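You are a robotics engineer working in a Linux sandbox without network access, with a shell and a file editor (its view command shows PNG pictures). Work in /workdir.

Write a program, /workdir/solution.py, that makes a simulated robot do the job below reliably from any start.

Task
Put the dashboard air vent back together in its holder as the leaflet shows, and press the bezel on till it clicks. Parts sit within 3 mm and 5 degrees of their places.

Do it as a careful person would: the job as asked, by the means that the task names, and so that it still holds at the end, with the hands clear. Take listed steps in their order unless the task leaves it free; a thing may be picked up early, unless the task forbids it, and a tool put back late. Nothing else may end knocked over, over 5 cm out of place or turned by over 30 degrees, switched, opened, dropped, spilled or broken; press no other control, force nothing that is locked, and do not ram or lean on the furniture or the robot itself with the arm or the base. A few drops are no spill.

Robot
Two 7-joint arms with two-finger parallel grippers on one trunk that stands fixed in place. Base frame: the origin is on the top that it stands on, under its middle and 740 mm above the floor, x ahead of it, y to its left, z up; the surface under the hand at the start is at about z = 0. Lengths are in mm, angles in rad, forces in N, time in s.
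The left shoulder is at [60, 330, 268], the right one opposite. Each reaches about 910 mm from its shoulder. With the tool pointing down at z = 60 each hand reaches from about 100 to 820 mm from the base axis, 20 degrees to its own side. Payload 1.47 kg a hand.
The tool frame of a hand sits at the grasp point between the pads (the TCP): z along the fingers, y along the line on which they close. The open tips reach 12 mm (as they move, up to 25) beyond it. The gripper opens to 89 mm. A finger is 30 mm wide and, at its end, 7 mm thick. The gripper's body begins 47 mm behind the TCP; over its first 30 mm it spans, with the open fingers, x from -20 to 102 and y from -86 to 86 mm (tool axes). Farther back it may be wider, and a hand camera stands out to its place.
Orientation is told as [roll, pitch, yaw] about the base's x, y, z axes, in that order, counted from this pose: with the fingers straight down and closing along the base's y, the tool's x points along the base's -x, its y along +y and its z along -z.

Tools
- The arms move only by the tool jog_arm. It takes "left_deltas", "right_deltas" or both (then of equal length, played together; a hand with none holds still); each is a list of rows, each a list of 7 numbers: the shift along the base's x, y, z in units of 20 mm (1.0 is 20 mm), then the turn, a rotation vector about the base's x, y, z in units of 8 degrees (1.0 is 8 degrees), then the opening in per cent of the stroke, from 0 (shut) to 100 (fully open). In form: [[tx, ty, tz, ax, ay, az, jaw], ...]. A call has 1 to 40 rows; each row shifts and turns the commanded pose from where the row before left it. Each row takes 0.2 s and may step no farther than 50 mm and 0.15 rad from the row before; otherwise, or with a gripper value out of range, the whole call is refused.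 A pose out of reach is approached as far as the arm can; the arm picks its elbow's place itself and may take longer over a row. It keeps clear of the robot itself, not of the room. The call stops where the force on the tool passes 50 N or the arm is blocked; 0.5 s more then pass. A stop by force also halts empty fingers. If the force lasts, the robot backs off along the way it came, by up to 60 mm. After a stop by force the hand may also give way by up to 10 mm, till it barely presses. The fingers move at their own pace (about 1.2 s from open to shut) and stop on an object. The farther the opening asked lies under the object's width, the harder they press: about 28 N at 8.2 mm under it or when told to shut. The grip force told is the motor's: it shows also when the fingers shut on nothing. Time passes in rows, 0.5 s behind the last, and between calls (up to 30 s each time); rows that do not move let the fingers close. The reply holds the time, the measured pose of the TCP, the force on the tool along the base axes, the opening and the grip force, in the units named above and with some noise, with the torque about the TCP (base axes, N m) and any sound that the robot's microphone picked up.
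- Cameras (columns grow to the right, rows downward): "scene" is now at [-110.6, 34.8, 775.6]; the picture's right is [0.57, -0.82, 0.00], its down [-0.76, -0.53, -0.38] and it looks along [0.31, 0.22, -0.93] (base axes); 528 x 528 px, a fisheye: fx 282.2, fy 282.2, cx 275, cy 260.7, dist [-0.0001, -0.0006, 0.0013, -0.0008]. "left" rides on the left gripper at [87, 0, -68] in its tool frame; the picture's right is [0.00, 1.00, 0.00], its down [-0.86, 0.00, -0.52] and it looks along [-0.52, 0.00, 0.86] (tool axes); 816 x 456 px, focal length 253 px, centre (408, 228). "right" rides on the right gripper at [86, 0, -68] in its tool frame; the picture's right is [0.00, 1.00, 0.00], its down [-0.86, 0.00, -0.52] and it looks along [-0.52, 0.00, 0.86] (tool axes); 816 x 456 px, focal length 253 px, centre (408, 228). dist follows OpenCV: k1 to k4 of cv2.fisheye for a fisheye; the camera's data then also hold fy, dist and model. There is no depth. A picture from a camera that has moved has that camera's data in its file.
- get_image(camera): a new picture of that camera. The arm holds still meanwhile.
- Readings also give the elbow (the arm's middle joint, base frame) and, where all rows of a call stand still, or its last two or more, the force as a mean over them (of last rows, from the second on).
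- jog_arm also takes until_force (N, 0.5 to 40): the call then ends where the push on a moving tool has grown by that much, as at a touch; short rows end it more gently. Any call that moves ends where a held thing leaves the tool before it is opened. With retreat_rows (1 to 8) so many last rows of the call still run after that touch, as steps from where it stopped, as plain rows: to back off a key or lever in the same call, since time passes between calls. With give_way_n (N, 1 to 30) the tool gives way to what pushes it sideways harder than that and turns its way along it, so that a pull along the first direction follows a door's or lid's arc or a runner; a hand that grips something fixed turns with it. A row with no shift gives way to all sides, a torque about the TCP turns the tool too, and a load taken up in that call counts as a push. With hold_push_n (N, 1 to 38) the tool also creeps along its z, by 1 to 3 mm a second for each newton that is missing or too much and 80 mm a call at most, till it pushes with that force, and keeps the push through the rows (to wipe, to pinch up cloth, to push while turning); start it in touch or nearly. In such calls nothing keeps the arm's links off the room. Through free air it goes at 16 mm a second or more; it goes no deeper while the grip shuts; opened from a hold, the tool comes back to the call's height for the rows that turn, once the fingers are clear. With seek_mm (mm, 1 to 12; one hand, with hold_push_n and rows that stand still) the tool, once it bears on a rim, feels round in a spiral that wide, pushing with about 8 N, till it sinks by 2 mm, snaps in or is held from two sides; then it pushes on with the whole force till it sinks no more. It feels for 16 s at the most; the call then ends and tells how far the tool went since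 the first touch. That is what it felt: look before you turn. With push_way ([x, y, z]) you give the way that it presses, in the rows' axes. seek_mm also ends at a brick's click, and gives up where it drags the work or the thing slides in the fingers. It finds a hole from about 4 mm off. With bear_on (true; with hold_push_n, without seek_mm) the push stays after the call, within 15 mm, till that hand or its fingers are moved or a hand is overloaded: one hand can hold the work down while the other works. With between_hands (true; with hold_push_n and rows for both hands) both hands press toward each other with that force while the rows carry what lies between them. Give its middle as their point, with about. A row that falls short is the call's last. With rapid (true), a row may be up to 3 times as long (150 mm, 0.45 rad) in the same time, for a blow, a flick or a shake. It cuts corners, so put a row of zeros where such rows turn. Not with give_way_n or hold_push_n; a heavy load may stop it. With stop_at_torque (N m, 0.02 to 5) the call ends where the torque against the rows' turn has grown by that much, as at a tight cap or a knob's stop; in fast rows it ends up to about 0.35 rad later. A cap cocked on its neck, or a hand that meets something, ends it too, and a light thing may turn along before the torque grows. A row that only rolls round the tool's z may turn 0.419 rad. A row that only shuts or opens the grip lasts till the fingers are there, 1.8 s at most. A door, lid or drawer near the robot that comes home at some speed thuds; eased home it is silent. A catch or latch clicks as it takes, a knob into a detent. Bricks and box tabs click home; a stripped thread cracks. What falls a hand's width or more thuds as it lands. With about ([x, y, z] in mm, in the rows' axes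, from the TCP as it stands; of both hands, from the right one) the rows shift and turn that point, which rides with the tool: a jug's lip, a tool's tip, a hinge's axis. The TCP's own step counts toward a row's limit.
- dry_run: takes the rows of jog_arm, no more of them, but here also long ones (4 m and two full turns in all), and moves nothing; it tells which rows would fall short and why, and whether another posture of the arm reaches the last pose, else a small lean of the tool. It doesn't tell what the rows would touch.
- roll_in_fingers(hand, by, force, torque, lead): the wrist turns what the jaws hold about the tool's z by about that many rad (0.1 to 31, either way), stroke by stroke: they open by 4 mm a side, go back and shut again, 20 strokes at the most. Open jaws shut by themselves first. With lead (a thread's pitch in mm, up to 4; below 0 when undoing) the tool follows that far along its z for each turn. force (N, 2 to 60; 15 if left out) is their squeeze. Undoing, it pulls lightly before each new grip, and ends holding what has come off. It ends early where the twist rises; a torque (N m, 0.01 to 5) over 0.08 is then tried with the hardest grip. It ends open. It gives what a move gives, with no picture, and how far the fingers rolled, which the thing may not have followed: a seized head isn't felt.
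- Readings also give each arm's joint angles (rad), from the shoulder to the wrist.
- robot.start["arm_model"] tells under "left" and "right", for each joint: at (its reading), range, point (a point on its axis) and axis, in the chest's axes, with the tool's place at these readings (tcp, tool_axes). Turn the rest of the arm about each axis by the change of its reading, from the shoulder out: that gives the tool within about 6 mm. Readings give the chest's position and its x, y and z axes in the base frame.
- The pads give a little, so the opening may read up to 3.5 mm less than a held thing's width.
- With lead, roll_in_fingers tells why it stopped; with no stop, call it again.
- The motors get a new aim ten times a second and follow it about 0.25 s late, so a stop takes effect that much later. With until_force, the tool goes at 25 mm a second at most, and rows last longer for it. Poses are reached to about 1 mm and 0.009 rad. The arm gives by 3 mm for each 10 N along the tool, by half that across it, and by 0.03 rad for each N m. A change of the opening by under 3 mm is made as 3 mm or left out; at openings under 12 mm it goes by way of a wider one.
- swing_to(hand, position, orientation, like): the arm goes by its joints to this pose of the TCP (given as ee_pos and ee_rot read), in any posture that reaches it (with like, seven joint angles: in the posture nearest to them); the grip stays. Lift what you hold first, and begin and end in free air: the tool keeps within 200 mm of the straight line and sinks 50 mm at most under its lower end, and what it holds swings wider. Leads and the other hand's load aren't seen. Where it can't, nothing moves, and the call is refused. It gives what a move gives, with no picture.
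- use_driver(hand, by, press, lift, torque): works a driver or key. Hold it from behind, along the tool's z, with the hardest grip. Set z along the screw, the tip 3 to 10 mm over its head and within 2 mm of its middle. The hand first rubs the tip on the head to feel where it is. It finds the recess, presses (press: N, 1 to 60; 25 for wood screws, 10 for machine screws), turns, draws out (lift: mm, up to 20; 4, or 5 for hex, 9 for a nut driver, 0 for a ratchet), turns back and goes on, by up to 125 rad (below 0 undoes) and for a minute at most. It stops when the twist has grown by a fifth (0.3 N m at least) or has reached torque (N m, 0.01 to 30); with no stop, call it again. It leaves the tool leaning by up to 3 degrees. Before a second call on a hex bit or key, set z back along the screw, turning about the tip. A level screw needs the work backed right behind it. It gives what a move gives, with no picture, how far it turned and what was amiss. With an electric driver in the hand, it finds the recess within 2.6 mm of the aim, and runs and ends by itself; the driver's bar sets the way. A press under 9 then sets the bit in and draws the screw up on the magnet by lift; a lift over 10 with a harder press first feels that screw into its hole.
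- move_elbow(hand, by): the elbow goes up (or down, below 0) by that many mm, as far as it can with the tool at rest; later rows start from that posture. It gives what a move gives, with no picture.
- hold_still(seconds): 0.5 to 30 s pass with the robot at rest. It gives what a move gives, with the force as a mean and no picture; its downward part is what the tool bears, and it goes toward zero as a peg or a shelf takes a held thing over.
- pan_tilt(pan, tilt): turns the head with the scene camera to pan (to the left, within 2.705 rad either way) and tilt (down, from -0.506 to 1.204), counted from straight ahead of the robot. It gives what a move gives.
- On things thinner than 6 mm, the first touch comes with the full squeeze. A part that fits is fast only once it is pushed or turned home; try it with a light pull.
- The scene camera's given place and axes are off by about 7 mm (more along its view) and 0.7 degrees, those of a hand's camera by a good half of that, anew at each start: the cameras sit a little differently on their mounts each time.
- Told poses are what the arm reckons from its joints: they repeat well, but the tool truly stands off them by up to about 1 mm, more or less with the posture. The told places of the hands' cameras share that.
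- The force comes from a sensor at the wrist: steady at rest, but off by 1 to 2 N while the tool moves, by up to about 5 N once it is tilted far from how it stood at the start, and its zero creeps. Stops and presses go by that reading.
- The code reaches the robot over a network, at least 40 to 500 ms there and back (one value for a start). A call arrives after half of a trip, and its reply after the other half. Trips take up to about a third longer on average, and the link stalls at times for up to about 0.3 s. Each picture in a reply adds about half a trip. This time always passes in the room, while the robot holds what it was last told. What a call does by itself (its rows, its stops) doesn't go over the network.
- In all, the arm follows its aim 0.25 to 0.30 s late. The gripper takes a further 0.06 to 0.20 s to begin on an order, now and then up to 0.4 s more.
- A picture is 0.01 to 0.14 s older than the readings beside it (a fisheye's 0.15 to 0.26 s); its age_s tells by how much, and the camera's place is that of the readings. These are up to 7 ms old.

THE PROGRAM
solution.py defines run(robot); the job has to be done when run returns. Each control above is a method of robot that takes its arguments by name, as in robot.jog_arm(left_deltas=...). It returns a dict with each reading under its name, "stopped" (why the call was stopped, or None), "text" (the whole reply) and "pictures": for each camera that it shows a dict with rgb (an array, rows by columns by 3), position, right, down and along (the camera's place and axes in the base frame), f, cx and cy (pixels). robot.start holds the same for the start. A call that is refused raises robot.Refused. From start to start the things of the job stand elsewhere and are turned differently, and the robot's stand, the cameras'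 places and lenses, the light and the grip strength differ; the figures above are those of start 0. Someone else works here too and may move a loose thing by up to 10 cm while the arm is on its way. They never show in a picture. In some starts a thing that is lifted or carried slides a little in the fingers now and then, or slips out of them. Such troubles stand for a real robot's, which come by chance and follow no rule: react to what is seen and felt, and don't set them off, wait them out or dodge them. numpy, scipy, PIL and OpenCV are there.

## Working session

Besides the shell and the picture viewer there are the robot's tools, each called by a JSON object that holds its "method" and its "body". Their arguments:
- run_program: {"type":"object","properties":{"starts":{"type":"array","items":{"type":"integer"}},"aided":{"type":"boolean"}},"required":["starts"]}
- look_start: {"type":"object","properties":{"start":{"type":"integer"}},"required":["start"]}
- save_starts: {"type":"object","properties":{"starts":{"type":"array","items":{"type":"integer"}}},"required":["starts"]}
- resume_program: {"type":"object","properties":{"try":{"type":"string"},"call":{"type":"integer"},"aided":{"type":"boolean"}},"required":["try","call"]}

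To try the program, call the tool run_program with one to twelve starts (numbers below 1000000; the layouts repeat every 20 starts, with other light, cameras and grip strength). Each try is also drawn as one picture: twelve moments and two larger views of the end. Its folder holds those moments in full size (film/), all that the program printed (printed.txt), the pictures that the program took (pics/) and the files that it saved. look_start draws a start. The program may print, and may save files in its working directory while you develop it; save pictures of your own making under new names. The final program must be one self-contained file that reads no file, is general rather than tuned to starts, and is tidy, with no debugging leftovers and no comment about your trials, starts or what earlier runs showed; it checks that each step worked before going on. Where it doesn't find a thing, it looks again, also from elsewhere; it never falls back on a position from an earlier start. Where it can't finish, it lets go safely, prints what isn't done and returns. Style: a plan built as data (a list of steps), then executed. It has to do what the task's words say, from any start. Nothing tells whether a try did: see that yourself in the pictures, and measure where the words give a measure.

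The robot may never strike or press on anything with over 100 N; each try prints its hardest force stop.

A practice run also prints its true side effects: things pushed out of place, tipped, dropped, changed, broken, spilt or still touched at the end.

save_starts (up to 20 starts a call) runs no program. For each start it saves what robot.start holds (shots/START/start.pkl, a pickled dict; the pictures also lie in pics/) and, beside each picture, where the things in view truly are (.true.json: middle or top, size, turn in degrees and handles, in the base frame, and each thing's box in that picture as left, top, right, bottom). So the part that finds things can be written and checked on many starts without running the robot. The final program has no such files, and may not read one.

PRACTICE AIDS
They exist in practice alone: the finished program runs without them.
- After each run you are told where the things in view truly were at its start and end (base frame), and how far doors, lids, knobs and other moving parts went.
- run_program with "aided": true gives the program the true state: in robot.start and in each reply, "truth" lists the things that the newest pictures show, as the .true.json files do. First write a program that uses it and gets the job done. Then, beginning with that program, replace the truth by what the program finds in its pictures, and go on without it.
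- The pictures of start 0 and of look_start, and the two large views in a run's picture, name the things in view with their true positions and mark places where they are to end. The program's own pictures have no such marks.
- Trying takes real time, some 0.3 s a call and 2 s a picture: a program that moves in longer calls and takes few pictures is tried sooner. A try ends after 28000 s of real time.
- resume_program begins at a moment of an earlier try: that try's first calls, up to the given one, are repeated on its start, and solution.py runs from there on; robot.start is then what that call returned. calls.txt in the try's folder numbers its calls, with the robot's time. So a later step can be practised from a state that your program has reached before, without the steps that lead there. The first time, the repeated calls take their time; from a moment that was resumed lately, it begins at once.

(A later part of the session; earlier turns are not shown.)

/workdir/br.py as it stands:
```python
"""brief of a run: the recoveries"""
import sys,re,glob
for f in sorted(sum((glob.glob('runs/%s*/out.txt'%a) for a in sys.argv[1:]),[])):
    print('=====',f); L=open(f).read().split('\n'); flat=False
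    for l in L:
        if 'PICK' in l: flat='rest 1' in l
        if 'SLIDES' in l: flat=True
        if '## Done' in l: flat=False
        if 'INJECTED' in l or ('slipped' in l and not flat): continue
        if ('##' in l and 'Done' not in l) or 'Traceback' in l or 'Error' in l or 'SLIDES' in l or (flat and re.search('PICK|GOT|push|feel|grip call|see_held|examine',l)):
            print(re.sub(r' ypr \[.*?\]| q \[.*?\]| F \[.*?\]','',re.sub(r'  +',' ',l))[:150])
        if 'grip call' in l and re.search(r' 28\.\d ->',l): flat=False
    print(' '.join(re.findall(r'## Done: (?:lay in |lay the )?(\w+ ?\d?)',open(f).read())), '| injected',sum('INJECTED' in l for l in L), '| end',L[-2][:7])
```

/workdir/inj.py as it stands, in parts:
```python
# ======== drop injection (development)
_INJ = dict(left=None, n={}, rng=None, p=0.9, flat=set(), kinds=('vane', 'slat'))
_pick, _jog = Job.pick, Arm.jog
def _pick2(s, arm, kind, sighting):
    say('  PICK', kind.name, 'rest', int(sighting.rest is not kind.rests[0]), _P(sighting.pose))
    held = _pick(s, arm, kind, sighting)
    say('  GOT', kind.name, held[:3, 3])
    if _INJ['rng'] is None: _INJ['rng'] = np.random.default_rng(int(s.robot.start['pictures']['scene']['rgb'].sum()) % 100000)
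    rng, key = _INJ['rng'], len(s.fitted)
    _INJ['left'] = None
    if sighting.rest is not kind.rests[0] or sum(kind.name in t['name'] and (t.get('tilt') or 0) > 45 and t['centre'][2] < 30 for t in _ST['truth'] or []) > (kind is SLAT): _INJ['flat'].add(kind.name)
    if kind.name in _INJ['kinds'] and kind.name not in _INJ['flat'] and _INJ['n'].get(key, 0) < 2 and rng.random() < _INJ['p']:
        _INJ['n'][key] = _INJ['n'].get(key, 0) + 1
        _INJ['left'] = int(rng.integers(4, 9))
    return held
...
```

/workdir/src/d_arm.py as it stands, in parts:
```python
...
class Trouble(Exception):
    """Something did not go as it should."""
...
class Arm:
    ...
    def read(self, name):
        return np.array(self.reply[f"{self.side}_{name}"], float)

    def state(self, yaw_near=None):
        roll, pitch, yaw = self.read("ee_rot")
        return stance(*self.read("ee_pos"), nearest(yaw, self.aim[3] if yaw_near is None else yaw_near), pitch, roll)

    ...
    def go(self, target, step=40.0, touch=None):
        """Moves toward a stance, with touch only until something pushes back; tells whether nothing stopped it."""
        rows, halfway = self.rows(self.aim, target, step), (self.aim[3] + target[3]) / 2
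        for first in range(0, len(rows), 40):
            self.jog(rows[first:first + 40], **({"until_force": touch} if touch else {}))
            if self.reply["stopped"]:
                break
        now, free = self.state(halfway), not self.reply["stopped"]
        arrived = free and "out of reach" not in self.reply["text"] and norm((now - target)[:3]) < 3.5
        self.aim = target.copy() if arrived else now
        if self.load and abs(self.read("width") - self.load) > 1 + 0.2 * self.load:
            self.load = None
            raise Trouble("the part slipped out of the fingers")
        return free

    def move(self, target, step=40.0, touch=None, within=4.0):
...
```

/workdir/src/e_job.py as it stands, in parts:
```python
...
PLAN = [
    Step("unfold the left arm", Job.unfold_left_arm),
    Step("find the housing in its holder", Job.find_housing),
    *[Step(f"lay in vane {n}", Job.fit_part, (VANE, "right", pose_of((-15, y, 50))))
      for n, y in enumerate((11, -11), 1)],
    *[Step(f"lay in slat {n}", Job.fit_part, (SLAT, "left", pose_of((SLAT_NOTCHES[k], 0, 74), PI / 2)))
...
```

```bash
cd /workdir && python3 br.py 031_start18 | cut -c1-150 | head -70; python3 br.py 031_start11 | grep -E "PICK|feel|grip call|##|SLIDES" | cut -c1-120 | head -50
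```

```text
===== runs/031_start18/out.txt
 308.9 SLIDES 39 [-4.3 -3.7] held [ 2. -4. -23.]
 319.8 feel STOP [254.3 -68.3 31.6] err [0.7 0.8 4.7]
 328.8 examine [40, 41] vane [253.7 -72.8 4.9] y85.5 p0.4 r87.1 s0.92 | true [250.0, -72.0, 6.0] y-95.0 t86
 328.8 SLIDES 42 [0. 0.] held [ 22. -4. -23.]
 328.8 PICK vane rest 1 [253.7 -72.8 4.9] y85.5 p0.4 r87.1
 340.0 feel STOP [248.9 -93.9 35.3] err [ 0.4 -0.2 10.7]
 340.0 ## Trying again, as the fingers did not get round the vane
 347.6 examine [44, 45] vane [244.6 168.8 42.4] y-88.1 p-3.7 r65.3 s0.40 | true [262.0, 165.0, 46.0] y-90.0 t0
 347.6 examine [44, 45] vane [293.4 67.4 102.9] y89.9 p0.1 r-34.5 s0.50 | true [262.0, 165.0, 46.0] y-90.0 t0
 347.6 examine [44, 45] vane [202.8 63.4 97. ] y89.9 p0.0 r0.0 s0.40 | true [262.0, 165.0, 46.0] y-90.0 t0
 373.3 examine [47, 48] vane [253.9 -72.8 6. ] y85.5 p0.0 r90.0 s0.94 | true [250.0, -72.0, 6.0] y-95.0 t86
 373.3 SLIDES 49 [-2.6 -7.8] held [ 0. -4. -23.]
 383.7 feel STOP [250.4 -72.9 31.5] err [ 0.6 -0.1 2.9]
 393.0 examine [50, 51] vane [252.1 -77.8 6. ] y86.6 p0.0 r90.0 s0.89 | true [248.0, -77.0, 6.0] y-93.0 t86
 393.0 SLIDES 52 [-0.5 -8. ] held [ 0. -4. -23.]
 404.1 feel STOP [249.2 -76.9 31.5] err [0.6 0.7 3.2]
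 413.4 examine [53, 54] vane [250.7 -85.1 6. ] y87.9 p-0.0 r90.0 s0.83 | true [247.0, -84.0, 6.0] y-92.0 t86
 413.4 SLIDES 55 [0. 0.] held [ 0. -4. -23.]
 413.4 PICK vane rest 1 [250.7 -85.1 6. ] y87.9 p-0.0 r90.0
 424.9 feel STOP [247.1 -84.8 34.7] err [-0.1 -0.8 9.6]
 424.9 ## Trying again, as the fingers did not get round the vane
 432.7 examine [57, 58] vane [240.9 162.7 54.1] y-92.1 p5.2 r-42.0 s0.25 | true [262.0, 165.0, 46.0] y-90.0 t0
 432.7 examine [57, 58] vane [296.1 58.9 98.4] y92.4 p-5.1 r-35.4 s0.44 | true [262.0, 165.0, 46.0] y-90.0 t0
 432.7 examine [57, 58] vane [202.5 62.3 97. ] y89.9 p0.0 r0.0 s0.38 | true [262.0, 165.0, 46.0] y-90.0 t0
 458.8 examine [60, 61] vane [250.8 -84.7 6. ] y87.8 p0.0 r90.0 s0.86 | true [247.0, -84.0, 6.0] y-92.0 t86
 458.8 SLIDES 62 [-0.3 -8. ] held [ 0. -4. -23.]
 469.6 feel STOP [246.5 -84.4 31.5] err [-0.5 -0.1 3. ]
 478.9 examine [63, 64] vane [250.3 -87.8 6. ] y89.4 p0.0 r90.0 s0.87 | true [246.0, -87.0, 6.0] y-91.0 t86
 478.9 SLIDES 65 [-0.1 -8. ] held [ 0. -4. -23.]
 489.6 feel STOP [246.7 -87.6 31.4] err [ 0.3 -0. 3.2]
 498.9 examine [66, 67] vane [249.4 -93.6 6. ] y90.0 p0.0 r90.0 s0.90 | true [245.0, -93.0, 6.0] y-90.0 t86
 498.9 SLIDES 68 [0. 0.] held [ 0. -4. -23.]
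 498.9 PICK vane rest 1 [249.4 -93.6 6. ] y90.0 p0.0 r90.0
 510.2 feel STOP [244.6 -93.7 34.8] err [-1. -0.7 10.3]
 510.2 ## Trying again, as the fingers did not get round the vane
 518.0 examine [70, 71] vane [242.1 163.5 54.8] y-92.3 p5.7 r-17.5 s0.21 | true [262.0, 165.0, 46.0] y-90.0 t0
 518.0 examine [70, 71] vane [201.2 66.6 102.8] y85.8 p-3.7 r30.1 s0.44 | true [262.0, 165.0, 46.0] y-90.0 t0
 518.0 examine [70, 71] vane [290.1 63.6 97. ] y89.6 p0.0 r0.0 s0.39 | true [262.0, 165.0, 46.0] y-90.0 t0
 545.4 examine [73, 74] vane [249.4 -93.5 6. ] y89.9 p0.0 r90.0 s0.89 | true [245.0, -93.0, 6.0] y-90.0 t86
 545.4 SLIDES 75 [-0. -8.] held [ -6. -4. -23.]
 556.4 feel STOP [246.4 -93.1 31.5] err [0.6 0.2 3. ]
 565.7 examine [76, 77] vane [ 249.5 -101.7 6. ] y89.9 p0.0 r90.0 s0.89 | true [245.0, -101.0, 6.0] y-90.0 t86
 565.7 SLIDES 78 [0. 0.] held [ -6. -4. -23.]
 565.7 PICK vane rest 1 [ 249.5 -101.7 6. ] y89.9 p0.0 r90.0
 577.5 feel STOP [245.4 -95.3 28.5] err [-0. -0.2 3.9]
 584.1 grip call 280 0 -> 22.1
 584.1 GOT vane [ 6.1 4. -22.5]
 593.3 ## Trying again, as the part slipped out of the fingers
 600.1 examine [80, 81] vane [242.9 165.2 50. ] y-86.4 p0.0 r0.0 s0.27 | true [248.0, 165.0, 49.0] y99.0 t36
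 600.1 examine [80, 81] vane [292.9 63.2 97. ] y89.9 p0.0 r0.0 s0.43 | true [260.0, 165.0, 47.0] y-90.0 t43
 600.1 examine [80, 81] vane [209.2 89.7 118.5] y88.3 p-4.3 r16.6 s0.53 | true [248.0, 165.0, 49.0] y99.0 t36
 637.1 ## Trying again, as the right hand sees no vane that it can take
 666.1 examine [91, 92] vane [239.9 165.7 55. ] y-89.8 p-5.4 r-45.2 s0.31 | true [248.0, 165.0, 49.0] y99.0 t36
 666.1 examine [91, 92] vane [287.6 60.5 97. ] y89.8 p0.0 r0.0 s0.47 | true [260.0, 165.0, 47.0] y-90.0 t43
 666.1 examine [91, 92] vane [200.7 62.3 97. ] y87.4 p0.0 r0.0 s0.20 | true [248.0, 165.0, 49.0] y99.0 t36
 693.9 ## Trying again, as the left hand sees no vane that it can take
 708.4 examine [97, 98] vane [242. 165.7 50. ] y-88.8 p0.0 r0.0 s0.24 | true [248.0, 165.0, 49.0] y99.0 t36
 708.4 examine [97, 98] vane [297.2 65.3 97.4] y91.8 p-3.5 r-31.1 s0.52 | true [260.0, 165.0, 47.0] y-90.0 t43
 708.4 examine [97, 98] vane [205.6 83.5 108.4] y86.4 p-9.7 r15.0 s0.51 | true [248.0, 165.0, 49.0] y99.0 t36
 745.4 ## Trying again, as the right hand sees no vane that it can take
 760.0 examine [104, 105] vane [239.6 165.3 50. ] y-89.8 p0.0 r0.0 s0.23 | true [248.0, 165.0, 49.0] y99.0 t36
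 760.0 examine [104, 105] vane [201.8 66.9 97. ] y88.7 p0.0 r0.0 s0.22 | true [248.0, 165.0, 49.0] y99.0 t36
 760.0 examine [104, 105] vane [287.8 62.7 97. ] y89.8 p0.0 r0.0 s0.50 | true [260.0, 165.0, 47.0] y-90.0 t43
 788.3 ## Trying again, as the left hand sees no vane that it can take
 803.2 examine [110, 111] vane [242.2 166. 57. ] y-88.1 p-4.1 r-27.4 s0.33 | true [248.0, 165.0, 49.0] y99.0 t36
 803.2 examine [110, 111] vane [206.9 91.3 111.4] y86.5 p-9.6 r15.0 s0.52 | true [248.0, 165.0, 49.0] y99.0 t36
 803.2 examine [110, 111] vane [292.9 60.6 97. ] y89.6 p0.0 r0.0 s0.46 | true [260.0, 165.0, 47.0] y-90.0 t43
 839.9 examine [115, 116] vane [ 345.9 -148.9 19. ] y90.0 p0.0 r0.0 s0.62 | true [260.0, 165.0, 47.0] y-90.0 t43
 848.6 ## Trying again, as the right hand sees no vane that it can take
 200.1 SLIDES 26 [0. 0.] held [ 0. -4. -23.]
 200.1 PICK vane rest 1 [214.6 -74.6 6. ] y89.8 p0.0 r90.0
 212.6 feel STOP [210.6 -74.8 29.5] err [ 0.1 -0.4 5.6]
 220.1 grip call 106 0 -> 21.9
 229.6 feel ok [249.4 163.5 115. ] err [ 1.2 0.2 -0.7]
 232.2 feel ok [249.1 163.5 98. ] err [ 1. 0.4 -0.6]
 233.4 grip call 115 28.2 -> 27.5
 265.1 SLIDES 34 [-8. 0.3] held [ 0. -4. -23.]
 276.4 feel STOP [254.2 -68.7 32.3] err [ 0. -0.4 4.8]
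 285.8 SLIDES 37 [-8. 0.3] held [ 0. -4. -23.]
 296.9 feel STOP [253.8 -67.8 32.2] err [0.1 0.1 4.3]
 306.6 SLIDES 40 [-6.1 -1.8] held [ 0. -4. -23.]
 306.6 PICK vane rest 1 [257.4 -68.4 6. ] y87.8 p0.0 r90.0
 318.1 feel STOP [253.4 -68.5 43.4] err [-0.5 -0.8 18.3]
 318.1 ## Trying again, as the fingers did not get round the vane
 354.1 SLIDES 47 [-4.3 -7.8] held [ 6. -4. -23.]
 364.8 feel STOP [253.2 -68.1 32.1] err [ 0.1 -0.2 4.5]
 375.2 SLIDES 50 [-4.3 -7.8] held [ 8. -4. -23.]
 386.3 feel STOP [251.7 -69.3 32.4] err [0.4 0.7 3.4]
 395.7 SLIDES 53 [-4.3 -7.8] held [ 0. -4. -23.]
 395.7 PICK vane rest 1 [255.2 -70.6 6. ] y87.8 p-0.0 r90.0
 407.0 feel STOP [250.3 -71.5 42.5] err [-1.1 -1.1 17.8]
 407.0 ## Trying again, as the fingers did not get round the vane
 464.6 ## Trying again, as the right hand sees no vane that it can take
 524.2 ## Trying again, as the left hand sees no vane that it can take
 569.3 SLIDES 79 [-2. 0.1] held [ 0. -4. -23.]
 581.5 feel STOP [251.2 -70.6 32.5] err [0.7 0. 4.6]
 590.5 SLIDES 82 [-2.1 -1.9] held [ 2. -4. -23.]
 601.6 feel STOP [251.6 -69.8 32.3] err [ 0.7 -0.1 4.2]
 610.7 SLIDES 85 [-2. 0.1] held [ 0. -4. -23.]
 610.7 PICK vane rest 1 [255. -69.4 6. ] y88.1 p0.0 r90.0
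 622.3 feel STOP [250.8 -69.8 35.5] err [-0.6 -0.9 10.9]
 622.3 ## Trying again, as the fingers did not get round the vane
 661.9 SLIDES 94 [-2.3 -7.9] held [ 2. -4. -23.]
 672.9 feel STOP [251.9 -69.4 32.2] err [ 0.8 -0.4 3.8]
 682.3 SLIDES 97 [-0.2 -8. ] held [ 0. -4. -23.]
 693.4 feel STOP [247.1 -75.3 32.3] err [-0.4 0.4 4.3]
 702.8 SLIDES 100 [0. 0.] held [ 0. -4. -23.]
 702.8 PICK vane rest 1 [249.4 -82.7 6. ] y88.7 p0.0 r90.0
 714.1 feel STOP [246. -84.1 35.3] err [ 0.2 -1.8 10.9]
 714.1 ## Trying again, as the fingers did not get round the vane
 746.7 SLIDES 107 [-0.2 -8. ] held [ 0. -4. -23.]
 757.7 feel STOP [245.6 -81.6 32.4] err [-0.4 1. 4.7]
 767.2 SLIDES 110 [-0.1 -8. ] held [ -2. -4. -23.]
 778.1 feel STOP [245.6 -87.7 32.2] err [ 0.4 -0.9 3.9]
 787.5 SLIDES 113 [0. 0.] held [ -2. -4. -23.]
 787.5 PICK vane rest 1 [248.3 -92.8 6. ] y90.1 p0.0 r90.0
 799.3 feel STOP [244.3 -91.4 29.4] err [-0.6 -0.1 5.2]
 807.2 grip call 382 0 -> 21.9
 813.7 ## Trying again, as the part slipped out of the fingers
```

```bash
cd /workdir && grep -B14 -A6 "met something" runs/031_start12/out.txt | cut -c1-230
```

```text
 106.5     grip call 64 7.7 -> 8.0 q [ 0.5  0.5  0.9  2.  -0.8  0.9  0.3]
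 114.0   fit see_housing [16, 17] housing moved [ 0.3 -0.5  0. ] [250.1 149.5   0. ] y-90.3 p0.0 r0.0 s0.73 | true [250.0, 150.0, 51.0] y-90.0 t0
 114.0   examine [16, 17] vane [261.  164.6  50. ] y-90.1 p0.0 r0.0 s0.85 | true [261.0, 165.0, 46.0] y-90.0 t0
 114.0 ## Done: lay in vane 1
 125.6   detect 18 vane [187.2 -75.6  19. ] y89.8 p0.0 r0.0 s0.94; [ 171.7 -152.9   19. ] y90.0 p0.0 r0.0 s0.58; [ 273.4 -208.5   19. ] y4.5 p0.0 r0.0 s0.43 | true [187.0, -76.0, 15.0] y-90.0 t0
 133.5   detect 20 vane [187.2 -76.2  19. ] y89.8 p0.0 r0.0 s0.97 | true [187.0, -76.0, 15.0] y-90.0 t0
 133.5   examine [19, 20] vane [187.2 -76.3  19. ] y89.8 p0.0 r0.0 s0.96 | true [187.0, -76.0, 15.0] y-90.0 t0
 133.5   PICK vane rest 0 [187.2 -76.3  19. ] y89.8 p0.0 r0.0
 141.1   fit pick [21] vane moved [-0.3  0.1  0. ] [187.1 -76.6  19. ] y89.9 p0.0 r0.0 s0.77 | true [187.0, -76.0, 15.0] y-90.0 t0
 143.4     feel ok [187.4 -76.1  40.7] ypr [-90.2   0.1   0.1] err [0.1 0.6 1. ] F [-0.1 -0.2  0.1]
 144.6     grip call 85 0 -> 3.2 q [ 0.4 -0.3  0.8  2.9  0.5  0.5 -0.8]
 144.6   GOT vane [  0.5   0.  -21.7]
 145.9 ## Trying again, as the part slipped out of the fingers
 146.4     ! call 88 stopped in row 1 (right hand): the held thing left the tool; the commanded pose is now the measured one
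 146.4 ## Trying again, as the right hand met something on its way
 153.1   fit see_housing [22, 23] housing moved [-0.1  0.   0. ] [250.2 149.6   0. ] y-90.3 p0.0 r0.0 s0.80 | true [250.0, 150.0, 51.0] y-90.0 t0
 153.1   examine [22, 23] vane [240.  163.5  53. ] y-92.7 p5.2 r-28.4 s0.26 | true [261.0, 165.0, 46.0] y-90.0 t0
 153.1   detect 23 vane [295.9  81.5  97. ] y86.8 p0.0 r0.0 s0.40; [211.6  71.9  97. ] y85.4 p0.0 r0.0 s0.31 | true [261.0, 165.0, 46.0] y-90.0 t0
 153.1   examine [22, 23] vane [293.6  82.   97. ] y89.8 p0.0 r0.0 s0.39 | true [261.0, 165.0, 46.0] y-90.0 t0
 153.1   examine [22, 23] vane [214.7  67.2  95.2] y87.0 p-6.8 r-50.0 s0.32 | true [261.0, 165.0, 46.0] y-90.0 t0
 153.1   detect 23 vane  
--
 429.1   detect 61 slat [275.  431.3   6. ] y75.2 p0.0 r90.0 s0.95; [279.1 341.6   6. ] y87.8 p0.0 r90.0 s0.91; [204.8 347.2  19. ] y89.9 p0.0 r0.0 s0.69; [297.2 346.6  19. ] y89.8 p0.0 r0.0 s0.68 | true [271.0, 433.0, 6.0] y-105.
 436.3   detect 63 slat [204.9 347.3  19. ] y90.0 p0.0 r0.0 s0.71; [186.7 335.3   6. ] y-90.0 p0.0 r90.0 s0.40 | true [205.0, 348.0, 15.0] y-90.0 t0
 436.3   examine [62, 63] slat [204.8 347.3  19. ] y90.0 p0.0 r0.0 s0.75 | true [205.0, 348.0, 15.0] y-90.0 t0
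 436.3   PICK slat rest 0 [204.8 347.3  19. ] y90.0 p0.0 r0.0
 436.3     dry left hand would fall short: row 2, 3, 4, 5 (row 2: the arm would meet the robot's body; short by 9.0 mm and 0.0 rad; no clear posture reaches the last pose from here; it 
 436.3     dry left hand would fall short: row 2, 3, 4, 5 (row 2: the arm would meet the robot's body; short by 16.0 mm and 0.035 rad; no clear posture reaches the last pose from here; 
 436.3     dry left hand would fall short: row 4, 5 (row 4: the arm would meet the robot's body; short by 32.0 mm and 0.0 rad; no clear posture reaches the last pose from here; it does 
 436.3     dry left hand would fall short: row 3, 4, 5, 6 (row 3: the arm would meet the robot's body; short by 24.0 mm and 0.087 rad; no clear posture reaches the last pose from here; 
 443.7   fit pick [64] slat moved [ 0.2 -0.   0. ] [204.8 347.5  19. ] y90.2 p0.0 r0.0 s0.81 | true [205.0, 348.0, 15.0] y-90.0 t0
 445.9     feel ok [209.2 347.4  40.6] ypr [-89.4  -0.1  -9.7] err [ 0.5 -0.5  0. ] F [-0.5 -0.6  0. ]
 447.3     grip call 271 0 -> 3.2 q [ 1.8 -0.2 -1.8  2.7  2.9 -0.6 -1.3]
 447.3   GOT slat [ -0.2   0.  -22. ]
 448.6 ## Trying again, as the part slipped out of the fingers
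 449.1     ! call 274 stopped in row 1 (left hand): the held thing left the tool; the commanded pose is now the measured one
 449.1 ## Trying again, as the left hand met something on its way
 455.5   fit see_housing [65, 66] housing moved [ 0.1 -0.   0. ] [249.6 149.9   0. ] y-90.0 p0.0 r0.0 s0.85 | true [250.0, 151.0, 51.0] y-90.0 t0
 455.5   examine [65, 66] slat [250.6 134.3  74. ] y-0.6 p0.0 r0.0 s0.29 | true [249.0, 113.0, 70.0] y180.0 t0
 455.5   detect 66 slat [280.5 176.9  84. ] y-91.8 p0.0 r90.0 s0.33 | true [250.0, 218.0, 70.0] y-180.0 t0
 455.5   examine [65, 66] slat [278.3 178.   78.6] y-90.0 p0.2 r64.6 s0.44 | true [250.0, 218.0, 70.0] y-180.0 t0
 455.5   detect 66 slat  
 466.1   detect 67 slat [273.9 431.3   6. ] y75.1 p0.0 r90.0 s0.95; [278.  341.6   6. ] y87.9 p-0.0 r90.0 s0.93; [293.4 347.2  19. ] y90.1 p0.0 r0.0 s0.74; [204.2 347.3  19. ] y89.8 p0.0 r0.0 s0.72 | true [270.0, 433.0, 6.0] y-105
```

```bash
cd /workdir && python3 - <<'EOF'
def sub(path, old, new):
    s = open(path).read(); assert s.count(old) == 1, (path, old, s.count(old)); open(path, 'w').write(s.replace(old, new))
D = 'src/d_arm.py'
sub(D, '''        now, free = self.state(halfway), not self.reply["stopped"]
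        arrived = free and "out of reach" not in self.reply["text"] and norm((now - target)[:3]) < 3.5
        self.aim = target.copy() if arrived else now
        if self.load and abs(self.read("width") - self.load) > 1 + 0.2 * self.load:
            self.load = None
            raise Trouble("the part slipped out of the fingers")
        return free
''', '''        now, stopped, text = self.state(halfway), self.reply["stopped"], self.reply["text"]
        arrived = not stopped and "out of reach" not in text and norm((now - target)[:3]) < 3.5
        self.aim = target.copy() if arrived else now
        dropped = "held thing left the tool" in text
        if self.load and (dropped or abs(self.read("width") - self.load) > 1 + 0.2 * self.load):
            self.load = None
            raise Trouble("the part slipped out of the fingers")
        return dropped or not stopped
''')
sub(D, 'tells whether nothing stopped it."""', 'tells whether the way was free."""')
EOF
cat > only_wb.py <<'EOF'

PLAN[:] = PLAN[:2] + [s for s in PLAN if 'wheel' in s.title]
_INJ.update(kinds=('thumb wheel', 'bezel'), p=1.0, rows=(3, 9), times=3)
EOF
sed -i "s/kinds=('vane', 'slat'))/kinds=('vane', 'slat'), rows=(4, 9), times=2)/; s/rng.integers(4, 9)/rng.integers(*_INJ['rows'])/; s/_INJ\['n'\].get(key, 0) < 2/_INJ['n'].get(key, 0) < _INJ['times']/" inj.py
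sed -i "s/or sum(kind.name in t/or kind in (VANE, SLAT) and sum(kind.name in t/" inj.py
./build.sh shim.py inj.py only_wb.py; grep -rh "left the tool" runs/0[12]*/out.txt | cut -c22-130 | sed 's/[0-9]\+/N/g' | sort | uniq -c
```

```text
1219 solution.py
      2  in row N (left hand): the held thing left the tool; the commanded pose is now the 
     31  stopped in row N (left hand): the held thing left the tool; the commanded pose is now the measured one
      5  stopped in row N (right hand): the held thing left the tool; the commanded pose is now the measured one
      1 in row N (left hand): the held thing left the tool; the commanded pose is now the 
      1 in row N (right hand): the held thing left the tool; the commanded pose is now the
      2 stopped in row N (left hand): the held thing left the tool; the commanded pose is now the measured one
      3 stopped in row N (right hand): the held thing left the tool; the commanded pose is now the measured one
```

{"method": "run_program", "body": {"starts": [2,6,15,16], "aided": true}}

```text
start 2: the program ran to its end; ended at 301 s after 170 calls; force stops 0; side effects: none; picture: runs/032_start2/film.png
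truly, at the start (base frame, mm): silver slat middle [205.0, 432.0, 15.0], turned -90.0 degrees; silver slat middle [250.0, 432.0, 15.0], turned -90.0 degrees; silver slat middle [295.0, 432.0, 15.0], turned -90.0 degrees; silver slat middle [205.0, 348.0, 15.0], turned -90.0 degrees; silver slat middle [250.0, 348.0, 15.0], turned -90.0 degrees; silver slat middle [295.0, 348.0, 15.0], turned -90.0 degrees; white vane middle [187.0, -76.0, 15.0], turned -90.0 degrees; white vane middle [227.0, -76.0, 15.0], turned -90.0 degrees; red thumb wheel middle [209.0, -194.0, 22.0], turned -90.0 degrees; black bezel middle [301.0, -110.0, 11.0], turned -90.0 degrees; air vent leaflet middle [530.0, 138.0, 133.0], turned -102.0 degrees; vent housing middle [250.0, 150.0, 51.0], turned -90.0 degrees; garage door section middle [826.0, 39.0, 427.0], turned to -0.0 degrees (shut 0.0, open 95.0); vent holder middle [250.0, 150.0, 19.0], turned -90.0 degrees; grey parts tray middle [255.0, -110.0, 7.0], turned -90.0 degrees
truly, at the end (base frame, mm): silver slat middle [205.0, 432.0, 15.0], turned -90.0 degrees; silver slat middle [250.0, 432.0, 15.0], turned -90.0 degrees; silver slat middle [295.0, 432.0, 15.0], turned -90.0 degrees; silver slat middle [205.0, 348.0, 15.0], turned -90.0 degrees; silver slat middle [250.0, 348.0, 15.0], turned -90.0 degrees; silver slat middle [295.0, 348.0, 15.0], turned -90.0 degrees; white vane middle [187.0, -76.0, 15.0], turned -90.0 degrees; white vane middle [226.0, -76.0, 15.0], turned -90.0 degrees; red thumb wheel middle [250.0, 84.0, 74.0], turned 90.0 degrees; black bezel middle [251.0, 150.0, 85.0], turned -90.0 degrees; vent housing middle [250.0, 150.0, 51.0], turned -90.0 degrees; vent holder middle [250.0, 150.0, 19.0],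 turned -90.0 degrees; blue parts tray middle [250.0, 390.0, 6.0], turned -90.0 degrees; air vent leaflet middle [530.0, 138.0, 133.0], turned -102.0 degrees; grey parts tray middle [255.0, -110.0, 7.0], turned -90.0 degrees
truly, parts that move: garage door section turns from 0 (shut) to 95 (open) degrees: -0 at the start, -0 to -0 on the way, -0 at the end
Trying again, as the part slipped out of the fingers
Trying again, as the part slipped out of the fingers
Trying again, as the part slipped out of the fingers
Trying again, as the part slipped out of the fingers

start 6: the program ran to its end; ended at 395 s after 179 calls; force stops 0; side effects: none; picture: runs/032_start6/film.png
truly, at the start (base frame, mm): silver slat middle [190.0, 422.0, 15.0], turned -78.0 degrees; silver slat middle [234.0, 431.0, 15.0], turned -78.0 degrees; silver slat middle [279.0, 441.0, 15.0], turned -78.0 degrees; silver slat middle [208.0, 340.0, 15.0], turned -78.0 degrees; silver slat middle [252.0, 349.0, 15.0], turned -78.0 degrees; silver slat middle [296.0, 358.0, 15.0], turned -78.0 degrees; white vane middle [187.0, -76.0, 15.0], turned -90.0 degrees; white vane middle [227.0, -76.0, 15.0], turned -90.0 degrees; red thumb wheel middle [209.0, -194.0, 22.0], turned -90.0 degrees; black bezel middle [301.0, -110.0, 11.0], turned -90.0 degrees; air vent leaflet middle [544.0, 159.0, 133.0], turned -98.0 degrees; vent housing middle [250.0, 150.0, 51.0], turned -90.0 degrees; grey parts tray middle [255.0, -110.0, 7.0], turned -90.0 degrees; vent holder middle [250.0, 150.0, 19.0], turned -90.0 degrees; garage door section middle [826.0, 39.0, 427.0], turned to -0.0 degrees (shut 0.0, open 95.0)
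truly, at the end (base frame, mm): silver slat middle [190.0, 422.0, 15.0], turned -78.0 degrees; silver slat middle [234.0, 431.0, 15.0], turned -78.0 degrees; silver slat middle [279.0, 441.0, 15.0], turned -78.0 degrees; silver slat middle [208.0, 340.0, 15.0], turned -78.0 degrees; silver slat middle [252.0, 349.0, 15.0], turned -78.0 degrees; silver slat middle [296.0, 358.0, 15.0], turned -78.0 degrees; white vane middle [187.0, -76.0, 15.0], turned -90.0 degrees; white vane middle [227.0, -76.0, 15.0], turned -90.0 degrees; red thumb wheel middle [250.0, 83.0, 74.0], turned 89.0 degrees; black bezel middle [250.0, 150.0, 85.0], turned -90.0 degrees; vent housing middle [250.0, 150.0, 51.0], turned -90.0 degrees; vent holder middle [250.0, 150.0, 19.0], turned -90.0 degrees; blue parts tray middle [243.0, 390.0, 6.0], turned -78.0 degrees; air vent leaflet middle [544.0, 159.0, 133.0], turned -98.0 degrees; grey parts tray middle [255.0, -110.0, 7.0], turned -90.0 degrees
truly, parts that move: garage door section turns from 0 (shut) to 95 (open) degrees: -0 at the start, -0 to -0 on the way, -0 at the end
Trying again, as the part slipped out of the fingers
Trying again, as the part slipped out of the fingers
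Trying again, as the part slipped out of the fingers
Trying again, as the part slipped out of the fingers

start 15: the program ran to its end; ended at 580 s after 308 calls; force stops 0; side effects: none; picture: runs/032_start15/film.png
truly, at the start (base frame, mm): silver slat middle [202.0, 538.0, 15.0], turned -94.0 degrees; silver slat middle [247.0, 535.0, 15.0], turned -94.0 degrees; silver slat middle [291.0, 531.0, 15.0], turned -94.0 degrees; silver slat middle [195.0, 454.0, 15.0], turned -94.0 degrees; silver slat middle [240.0, 451.0, 15.0], turned -94.0 degrees; silver slat middle [285.0, 448.0, 15.0], turned -94.0 degrees; white vane middle [187.0, 24.0, 15.0], turned -90.0 degrees; white vane middle [227.0, 24.0, 15.0], turned -90.0 degrees; red thumb wheel middle [209.0, -94.0, 22.0], turned -90.0 degrees; black bezel middle [301.0, -10.0, 11.0], turned -90.0 degrees; vent housing middle [250.0, 250.0, 51.0], turned -90.0 degrees; grey parts tray middle [255.0, -10.0, 7.0], turned -90.0 degrees; vent holder middle [250.0, 250.0, 19.0], turned -90.0 degrees; air vent leaflet middle [561.0, 270.0, 133.0], turned -92.0 degrees
truly, at the end (base frame, mm): white vane middle [187.0, 24.0, 15.0], turned -90.0 degrees; white vane middle [227.0, 26.0, 15.0], turned -90.0 degrees; red thumb wheel middle [247.0, 20.0, 18.0], turned -88.0 degrees; black bezel middle [302.0, -6.0, 11.0], turned -90.0 degrees; blue parts tray middle [243.0, 493.0, 6.0], turned -94.0 degrees; teal towel middle [503.0, -295.0, 20.0], its own corners [[523.0, -291.0, 1.0], [573.0, -354.0, 1.0], [517.0, -334.0, 51.0], [436.0, -200.0, 1.0]], 29% lying open; grey parts tray middle [255.0, -10.0, 7.0], turned -90.0 degrees; vent housing middle [250.0, 250.0, 51.0], turned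 -90.0 degrees; vent holder middle [250.0, 250.0, 19.0], turned -90.0 degrees
Trying again, as the part slipped out of the fingers
Trying again, as the part slipped out of the fingers
Trying again, as the part slipped out of the fingers
Trying again, as the fingers did not get round the thumb wheel
Trying again, as the fingers did not get round the thumb wheel
Trying again, as the right hand sees no thumb wheel that it can take
Trying again, as the left hand cannot reach the part
Trying again, as the left hand cannot reach the part
Trying again, as the left hand sees no thumb wheel that it can take
Trying again, as the fingers did not get round the thumb wheel
Trying again, as the fingers did not get round the thumb wheel
Trying again, as the right hand sees no thumb wheel that it can take
Stopped, as the thumb wheel would not go in. Not done: lay in the thumb wheel; lay the bezel on, its small window over the wheel

start 16: the program ran to its end; ended at 598 s after 284 calls; force stops 0; side effects: none; picture: runs/032_start16/film.png
truly, at the start (base frame, mm): silver slat middle [155.0, 532.0, 15.0], turned -90.0 degrees; silver slat middle [200.0, 532.0, 15.0], turned -90.0 degrees; silver slat middle [245.0, 532.0, 15.0], turned -90.0 degrees; silver slat middle [155.0, 448.0, 15.0], turned -90.0 degrees; silver slat middle [200.0, 448.0, 15.0], turned -90.0 degrees; silver slat middle [245.0, 448.0, 15.0], turned -90.0 degrees; white vane middle [138.0, -18.0, 15.0], turned -67.0 degrees; white vane middle [175.0, -2.0, 15.0], turned -67.0 degrees; red thumb wheel middle [204.0, -118.0, 22.0], turned -67.0 degrees; black bezel middle [256.0, -5.0, 11.0], turned -67.0 degrees; air vent leaflet middle [512.0, 170.0, 133.0], turned -87.0 degrees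; garage door section middle [777.0, 139.0, 427.0], turned to -0.0 degrees (shut 0.0, open 95.0); grey parts tray middle [214.0, -23.0, 7.0], turned -67.0 degrees; vent housing middle [200.0, 250.0, 51.0], turned -90.0 degrees
truly, at the end (base frame, mm): white vane middle [135.0, -18.0, 15.0], turned -67.0 degrees; white vane middle [171.0, -3.0, 15.0], turned -67.0 degrees; red thumb wheel middle [184.0, -81.0, 18.0], turned -21.0 degrees; black bezel middle [254.0, -5.0, 11.0], turned -67.0 degrees; blue parts tray middle [200.0, 490.0, 6.0], turned -90.0 degrees; teal towel middle [453.0, -295.0, 20.0], its own corners [[473.0, -291.0, 1.0], [523.0, -354.0, 1.0], [467.0, -334.0, 51.0], [386.0, -200.0, 1.0]], 29% lying open; grey parts tray middle [211.0, -23.0, 7.0], turned -67.0 degrees; vent housing middle [200.0, 250.0, 51.0], turned -90.0 degrees; vent holder middle [200.0, 250.0, 19.0], turned -90.0 degrees
truly, parts that move: garage door section turns from 0 (shut) to 95 (open) degrees: -0 at the start, -0 to -0 on the way, -0 at the end
Trying again, as the part slipped out of the fingers
Trying again, as the fingers did not get round the thumb wheel
Trying again, as the fingers did not get round the thumb wheel
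Trying again, as the right hand sees no thumb wheel that it can take
Trying again, as the left hand sees no thumb wheel that it can take
Trying again, as the fingers did not get round the thumb wheel
Trying again, as the fingers did not get round the thumb wheel
Trying again, as the right hand sees no thumb wheel that it can take
Trying again, as the left hand sees no thumb wheel that it can take
Trying again, as the fingers did not get round the thumb wheel
Trying again, as the fingers did not get round the thumb wheel
Trying again, as the right hand sees no thumb wheel that it can take
Stopped, as the thumb wheel would not go in. Not done: lay in the thumb wheel; lay the bezel on, its small window over the wheel
```

```bash
cd /workdir; for s in 2 6 15 16; do echo == $s; grep -E "PICK|GOT|INJ|##|fit pick|feel|grip call|examine.*s0.[6-9]" runs/032_start$s/out.txt | sed -E 's/ q \[.*//; s/ F \[.*//; s/  +/ /g' | cut -c1-175 | awk '/bezel/ && !/INJ/ {if (b++>3) next} {print}' | head -$([ $s -lt 10 ] && echo 26 || echo 24); done
```

```text
== 2
 11.1 ## Done: unfold the left arm
 13.0 ## Done: find the housing in its holder
 48.4 examine [6, 7] thumb wheel [ 208.7 -194. 22. ] y90.3 p0.0 r0.0 s0.62 | true [209.0, -194.0, 22.0] y-90.0 t5
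 48.4 PICK thumb wheel rest 0 [ 208.7 -194. 22. ] y90.3 p0.0 r0.0
 58.5 fit pick [8] thumb wheel moved [-0.2 0.8 0. ] [ 207.9 -194.3 22. ] y90.0 p0.0 r0.0 s0.76 | true [209.0, -194.0, 22.0] y-90.0 t5
 62.2 feel ok [ 207.4 -194.6 53.7] ypr [-179.9 0.1 0.1] err [-0.2 -0.8 1.1]
 63.4 grip call 33 0 -> 12.0
 63.4 GOT thumb wheel [ -0.4 0. -31.7]
 68.0 INJECTED drop at [245.6 -99.5 149.1]
 69.2 ## Trying again, as the part slipped out of the fingers
 93.9 examine [12, 13] thumb wheel [ 249.3 -175. 16.9] y10.3 p55.7 r-29.8 s0.68 | true [249.0, -175.0, 18.0] y-171.0 t99
 93.9 PICK thumb wheel rest 1 [ 249.3 -175. 16.9] y10.3 p55.7 r-29.8
 107.4 fit pick [14] thumb wheel moved [ 0. -0.4 0.9] [ 250.1 -174.8 17.5] y10.3 p55.7 r-27.3 s0.69 | true [249.0, -175.0, 18.0] y-171.0 t99
 109.6 feel ok [ 257.4 -174.7 34.3] ypr [ 8.1 25.5 2.4] err [-0.4 0.4 1.4]
 111.0 grip call 57 0 -> 35.1
 111.0 GOT thumb wheel [ 0.7 0. -18.3]
 120.3 feel ok [249.4 97.5 122.5] ypr [-89.8 -30.3 0. ] err [-0.7 1.1 1.3]
 122.6 feel STOP [249.5 97. 110. ] ypr [-89.8 -30.3 0. ] err [-0.5 1. 5.4]
 123.6 grip call 66 43.3 -> 44.1
 131.2 ## Done: lay in the thumb wheel
 146.6 examine [19, 20] bezel [ 302. -110.2 11. ] y-89.5 p0.0 r0.0 s0.65 | true [302.0, -110.0, 11.0] y-90.0 t0
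 146.6 PICK bezel rest 0 [ 302. -110.2 11. ] y-89.5 p0.0 r0.0
 153.9 fit pick [21] bezel moved [-0.1 0.2 0. ] [ 302.2 -110.2 11. ] y-89.4 p0.0 r0.0 s0.63 | true [302.0, -110.0, 11.0] y-90.0 t0
 156.6 feel STOP [ 302.6 -109.9 30.8] ypr [-89.5 0.2 0.1] err [-0.1 0.7 2.1]
 158.0 grip call 86 0 -> 60.0
 158.0 GOT bezel [ 0.4 0. -19.8]
== 6
 11.1 ## Done: unfold the left arm
 18.8 ## Done: find the housing in its holder
 63.6 examine [7, 8] thumb wheel [ 209.2 -194.2 22. ] y91.9 p0.0 r0.0 s0.62 | true [209.0, -194.0, 22.0] y-90.0 t5
 63.6 PICK thumb wheel rest 0 [ 209.2 -194.2 22. ] y91.9 p0.0 r0.0
 75.7 fit pick [9] thumb wheel moved [-0.1 0.1 0. ] [ 209. -194.3 22. ] y91.2 p0.0 r0.0 s0.73 | true [209.0, -194.0, 22.0] y-90.0 t5
 80.3 feel ok [ 208.9 -194.6 53.6] ypr [-178.6 0. 0.3] err [-0.5 -0.4 1. ]
 82.1 grip call 35 0 -> 12.0
 82.1 GOT thumb wheel [ -0.2 0. -31.6]
 87.0 INJECTED drop at [ 208.9 -194.9 148.8]
 88.8 ## Trying again, as the part slipped out of the fingers
 120.3 examine [13, 14] thumb wheel [ 254. -164.2 17.6] y-178.5 p60.7 r1.3 s0.70 | true [253.0, -164.0, 18.0] y-2.0 t103
 120.3 PICK thumb wheel rest 1 [ 254. -164.2 17.6] y-178.5 p60.7 r1.3
 135.8 fit pick [15] thumb wheel moved [-0. 0. 0.3] [ 253.7 -164.2 17.8] y-178.5 p60.7 r-0.9 s0.62 | true [253.0, -164.0, 18.0] y-2.0 t103
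 139.1 feel ok [ 245.1 -163.5 34.1] ypr [-180.7 30.6 2.4] err [ 0.5 -0.2 1.1]
 140.8 grip call 63 0 -> 36.0
 140.8 GOT thumb wheel [ 0.9 0. -18.4]
 154.5 feel ok [249.2 94.5 117.7] ypr [-90. -26.2 0.2] err [-0.4 0.2 1.2]
 156.6 feel STOP [249.4 94.6 110.9] ypr [-90. -26.3 0.2] err [-0.7 0.4 11.3]
 158.7 grip call 72 43.3 -> 43.6
 168.9 ## Done: lay in the thumb wheel
 189.9 examine [20, 21] bezel [ 302.1 -110.2 11. ] y-89.9 p0.0 r0.0 s0.61 | true [301.0, -110.0, 11.0] y-90.0 t0
 189.9 PICK bezel rest 0 [ 302.1 -110.2 11. ] y-89.9 p0.0 r0.0
 199.5 fit pick [22] bezel moved [-0.1 -0.2 0. ] [ 301.9 -110.2 11. ] y-89.8 p0.0 r0.0 s0.61 | true [301.0, -110.0, 11.0] y-90.0 t0
 202.8 feel ok [ 301.5 -110.5 27.9] ypr [-89.8 0.2 0. ] err [-0.8 -0.3 -1. ]
 205.1 grip call 93 0 -> 60.0
 205.1 GOT bezel [ -0.3 0. -16.9]
== 15
 10.0 ## Done: unfold the left arm
 11.4 ## Done: find the housing in its holder
 48.8 examine [6, 7] thumb wheel [208.2 -93.7 22. ] y90.6 p0.0 r0.0 s0.65 | true [209.0, -94.0, 22.0] y-90.0 t5
 48.8 PICK thumb wheel rest 0 [208.2 -93.7 22. ] y90.6 p0.0 r0.0
 59.2 fit pick [8] thumb wheel moved [-0.2 0.1 0. ] [208.1 -94. 22. ] y90.1 p0.0 r0.0 s0.86 | true [209.0, -94.0, 22.0] y-90.0 t5
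 61.5 feel ok [207.4 -94.5 53.5] ypr [-179.8 0.1 0. ] err [-0.2 -0.9 1.1]
 62.8 grip call 33 0 -> 12.0
 62.8 GOT thumb wheel [ -0.6 0. -31.5]
 66.5 INJECTED drop at [207.8 -94.5 149.2]
 67.7 ## Trying again, as the part slipped out of the fingers
 96.9 examine [12, 13] thumb wheel [249.8 -18.2 22.3] y36.6 p2.8 r-0.1 s0.73 | true [250.0, -18.0, 22.0] y-144.0 t27
 96.9 PICK thumb wheel rest 0 [249.8 -18.2 22.3] y36.6 p2.8 r-0.1
 107.2 fit pick [14] thumb wheel moved [-0.4 -0.2 -0. ] [249.5 -18.6 22.3] y35.0 p2.8 r-0.1 s0.74 | true [250.0, -18.0, 22.0] y-144.0 t27
 109.6 feel ok [251.1 -17.5 53.6] ypr [-54.9 -0.3 -2.9] err [0.7 0.3 0.1]
 111.0 grip call 56 0 -> 12.5
 111.0 GOT thumb wheel [ -0.2 0. -31.3]
 113.6 INJECTED drop at [251. -17.9 73.6]
 114.8 ## Trying again, as the part slipped out of the fingers
 143.8 examine [18, 19] thumb wheel [183.1 -76.8 21.6] y114.9 p2.6 r0.1 s0.72 | true [183.0, -76.0, 22.0] y115.0 t44
 143.8 PICK thumb wheel rest 0 [183.1 -76.8 21.6] y114.9 p2.6 r0.1
 154.6 fit pick [20] thumb wheel moved [-0.2 0.9 0. ] [182.4 -77.3 21.6] y115.6 p2.6 r0.2 s0.75 | true [183.0, -76.0, 22.0] y115.0 t44
 157.0 feel ok [182.1 -75.8 52.1] ypr [-154.4 -0.4 2.6] err [ 0. -0. -0.5]
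 158.2 grip call 78 0 -> 12.5
 158.2 GOT thumb wheel [ 0.2 0. -30.6]
== 16
 10.5 ## Done: unfold the left arm
 12.3 ## Done: find the housing in its holder
 47.7 examine [6, 7] thumb wheel [ 203.8 -119.2 21.8] y113.6 p3.7 r0.0 s0.75 | true [204.0, -118.0, 22.0] y-67.0 t5
 47.7 PICK thumb wheel rest 0 [ 203.8 -119.2 21.8] y113.6 p3.7 r0.0
 58.1 fit pick [8] thumb wheel moved [ 0.1 -0.3 -0. ] [ 204. -119. 21.8] y115.4 p3.7 r0.1 s0.65 | true [204.0, -118.0, 22.0] y-67.0 t5
 60.3 feel ok [ 202.4 -116.8 52.3] ypr [-154.5 0.3 3.7] err [-0.9 0.1 -0.4]
 61.5 grip call 33 0 -> 12.0
 61.5 GOT thumb wheel [ -0.4 0. -30.6]
 66.1 INJECTED drop at [220.7 -21.1 147.4]
 67.3 ## Trying again, as the part slipped out of the fingers
 98.3 examine [12, 13] thumb wheel [187.7 -79. 16.2] y-33.1 p56.2 r-28.4 s0.72 | true [188.0, -78.0, 18.0] y-38.0 t69
 98.3 PICK thumb wheel rest 1 [187.7 -79. 16.2] y-33.1 p56.2 r-28.4
 109.3 fit pick [14] thumb wheel moved [-0. 0.6 0.4] [188.2 -78.5 16.2] y-33.1 p56.2 r-27.3 s0.65 | true [188.0, -78.0, 18.0] y-38.0 t69
 111.5 feel STOP [197.1 -85.9 40. ] ypr [-35.3 25.8 2.7] err [ 2.9 -2.2 8. ]
 111.5 ## Trying again, as the fingers did not get round the thumb wheel
 145.2 examine [18, 19] thumb wheel [185.8 -80.7 16.2] y-19.7 p55.0 r-17.2 s0.75 | true [186.0, -80.0, 18.0] y-21.0 t77
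 145.2 PICK thumb wheel rest 1 [185.8 -80.7 16.2] y-19.7 p55.0 r-17.2
 159.1 fit pick [20] thumb wheel moved [0. 0.1 0.3] [186.1 -80.6 16.4] y-19.7 p55.0 r-12.4 s0.63 | true [186.0, -80.0, 18.0] y-21.0 t77
 161.1 feel STOP [196.6 -86.4 44.8] ypr [-21.8 24.9 2.6] err [ 3.4 -2. 12.5]
 161.1 ## Trying again, as the fingers did not get round the thumb wheel
 191.1 examine [24, 25] thumb wheel [185.7 -80.7 16.6] y-19.4 p54.8 r22.2 s0.79 | true [186.0, -80.0, 18.0] y-21.0 t77
 212.1 ## Trying again, as the right hand sees no thumb wheel that it can take
 263.7 ## Trying again, as the left hand sees no thumb wheel that it can take
 299.1 examine [43, 44] thumb wheel [185.8 -80.8 16.9] y-20.0 p54.8 r21.7 s0.75 | true [186.0, -80.0, 18.0] y-21.0 t77
```

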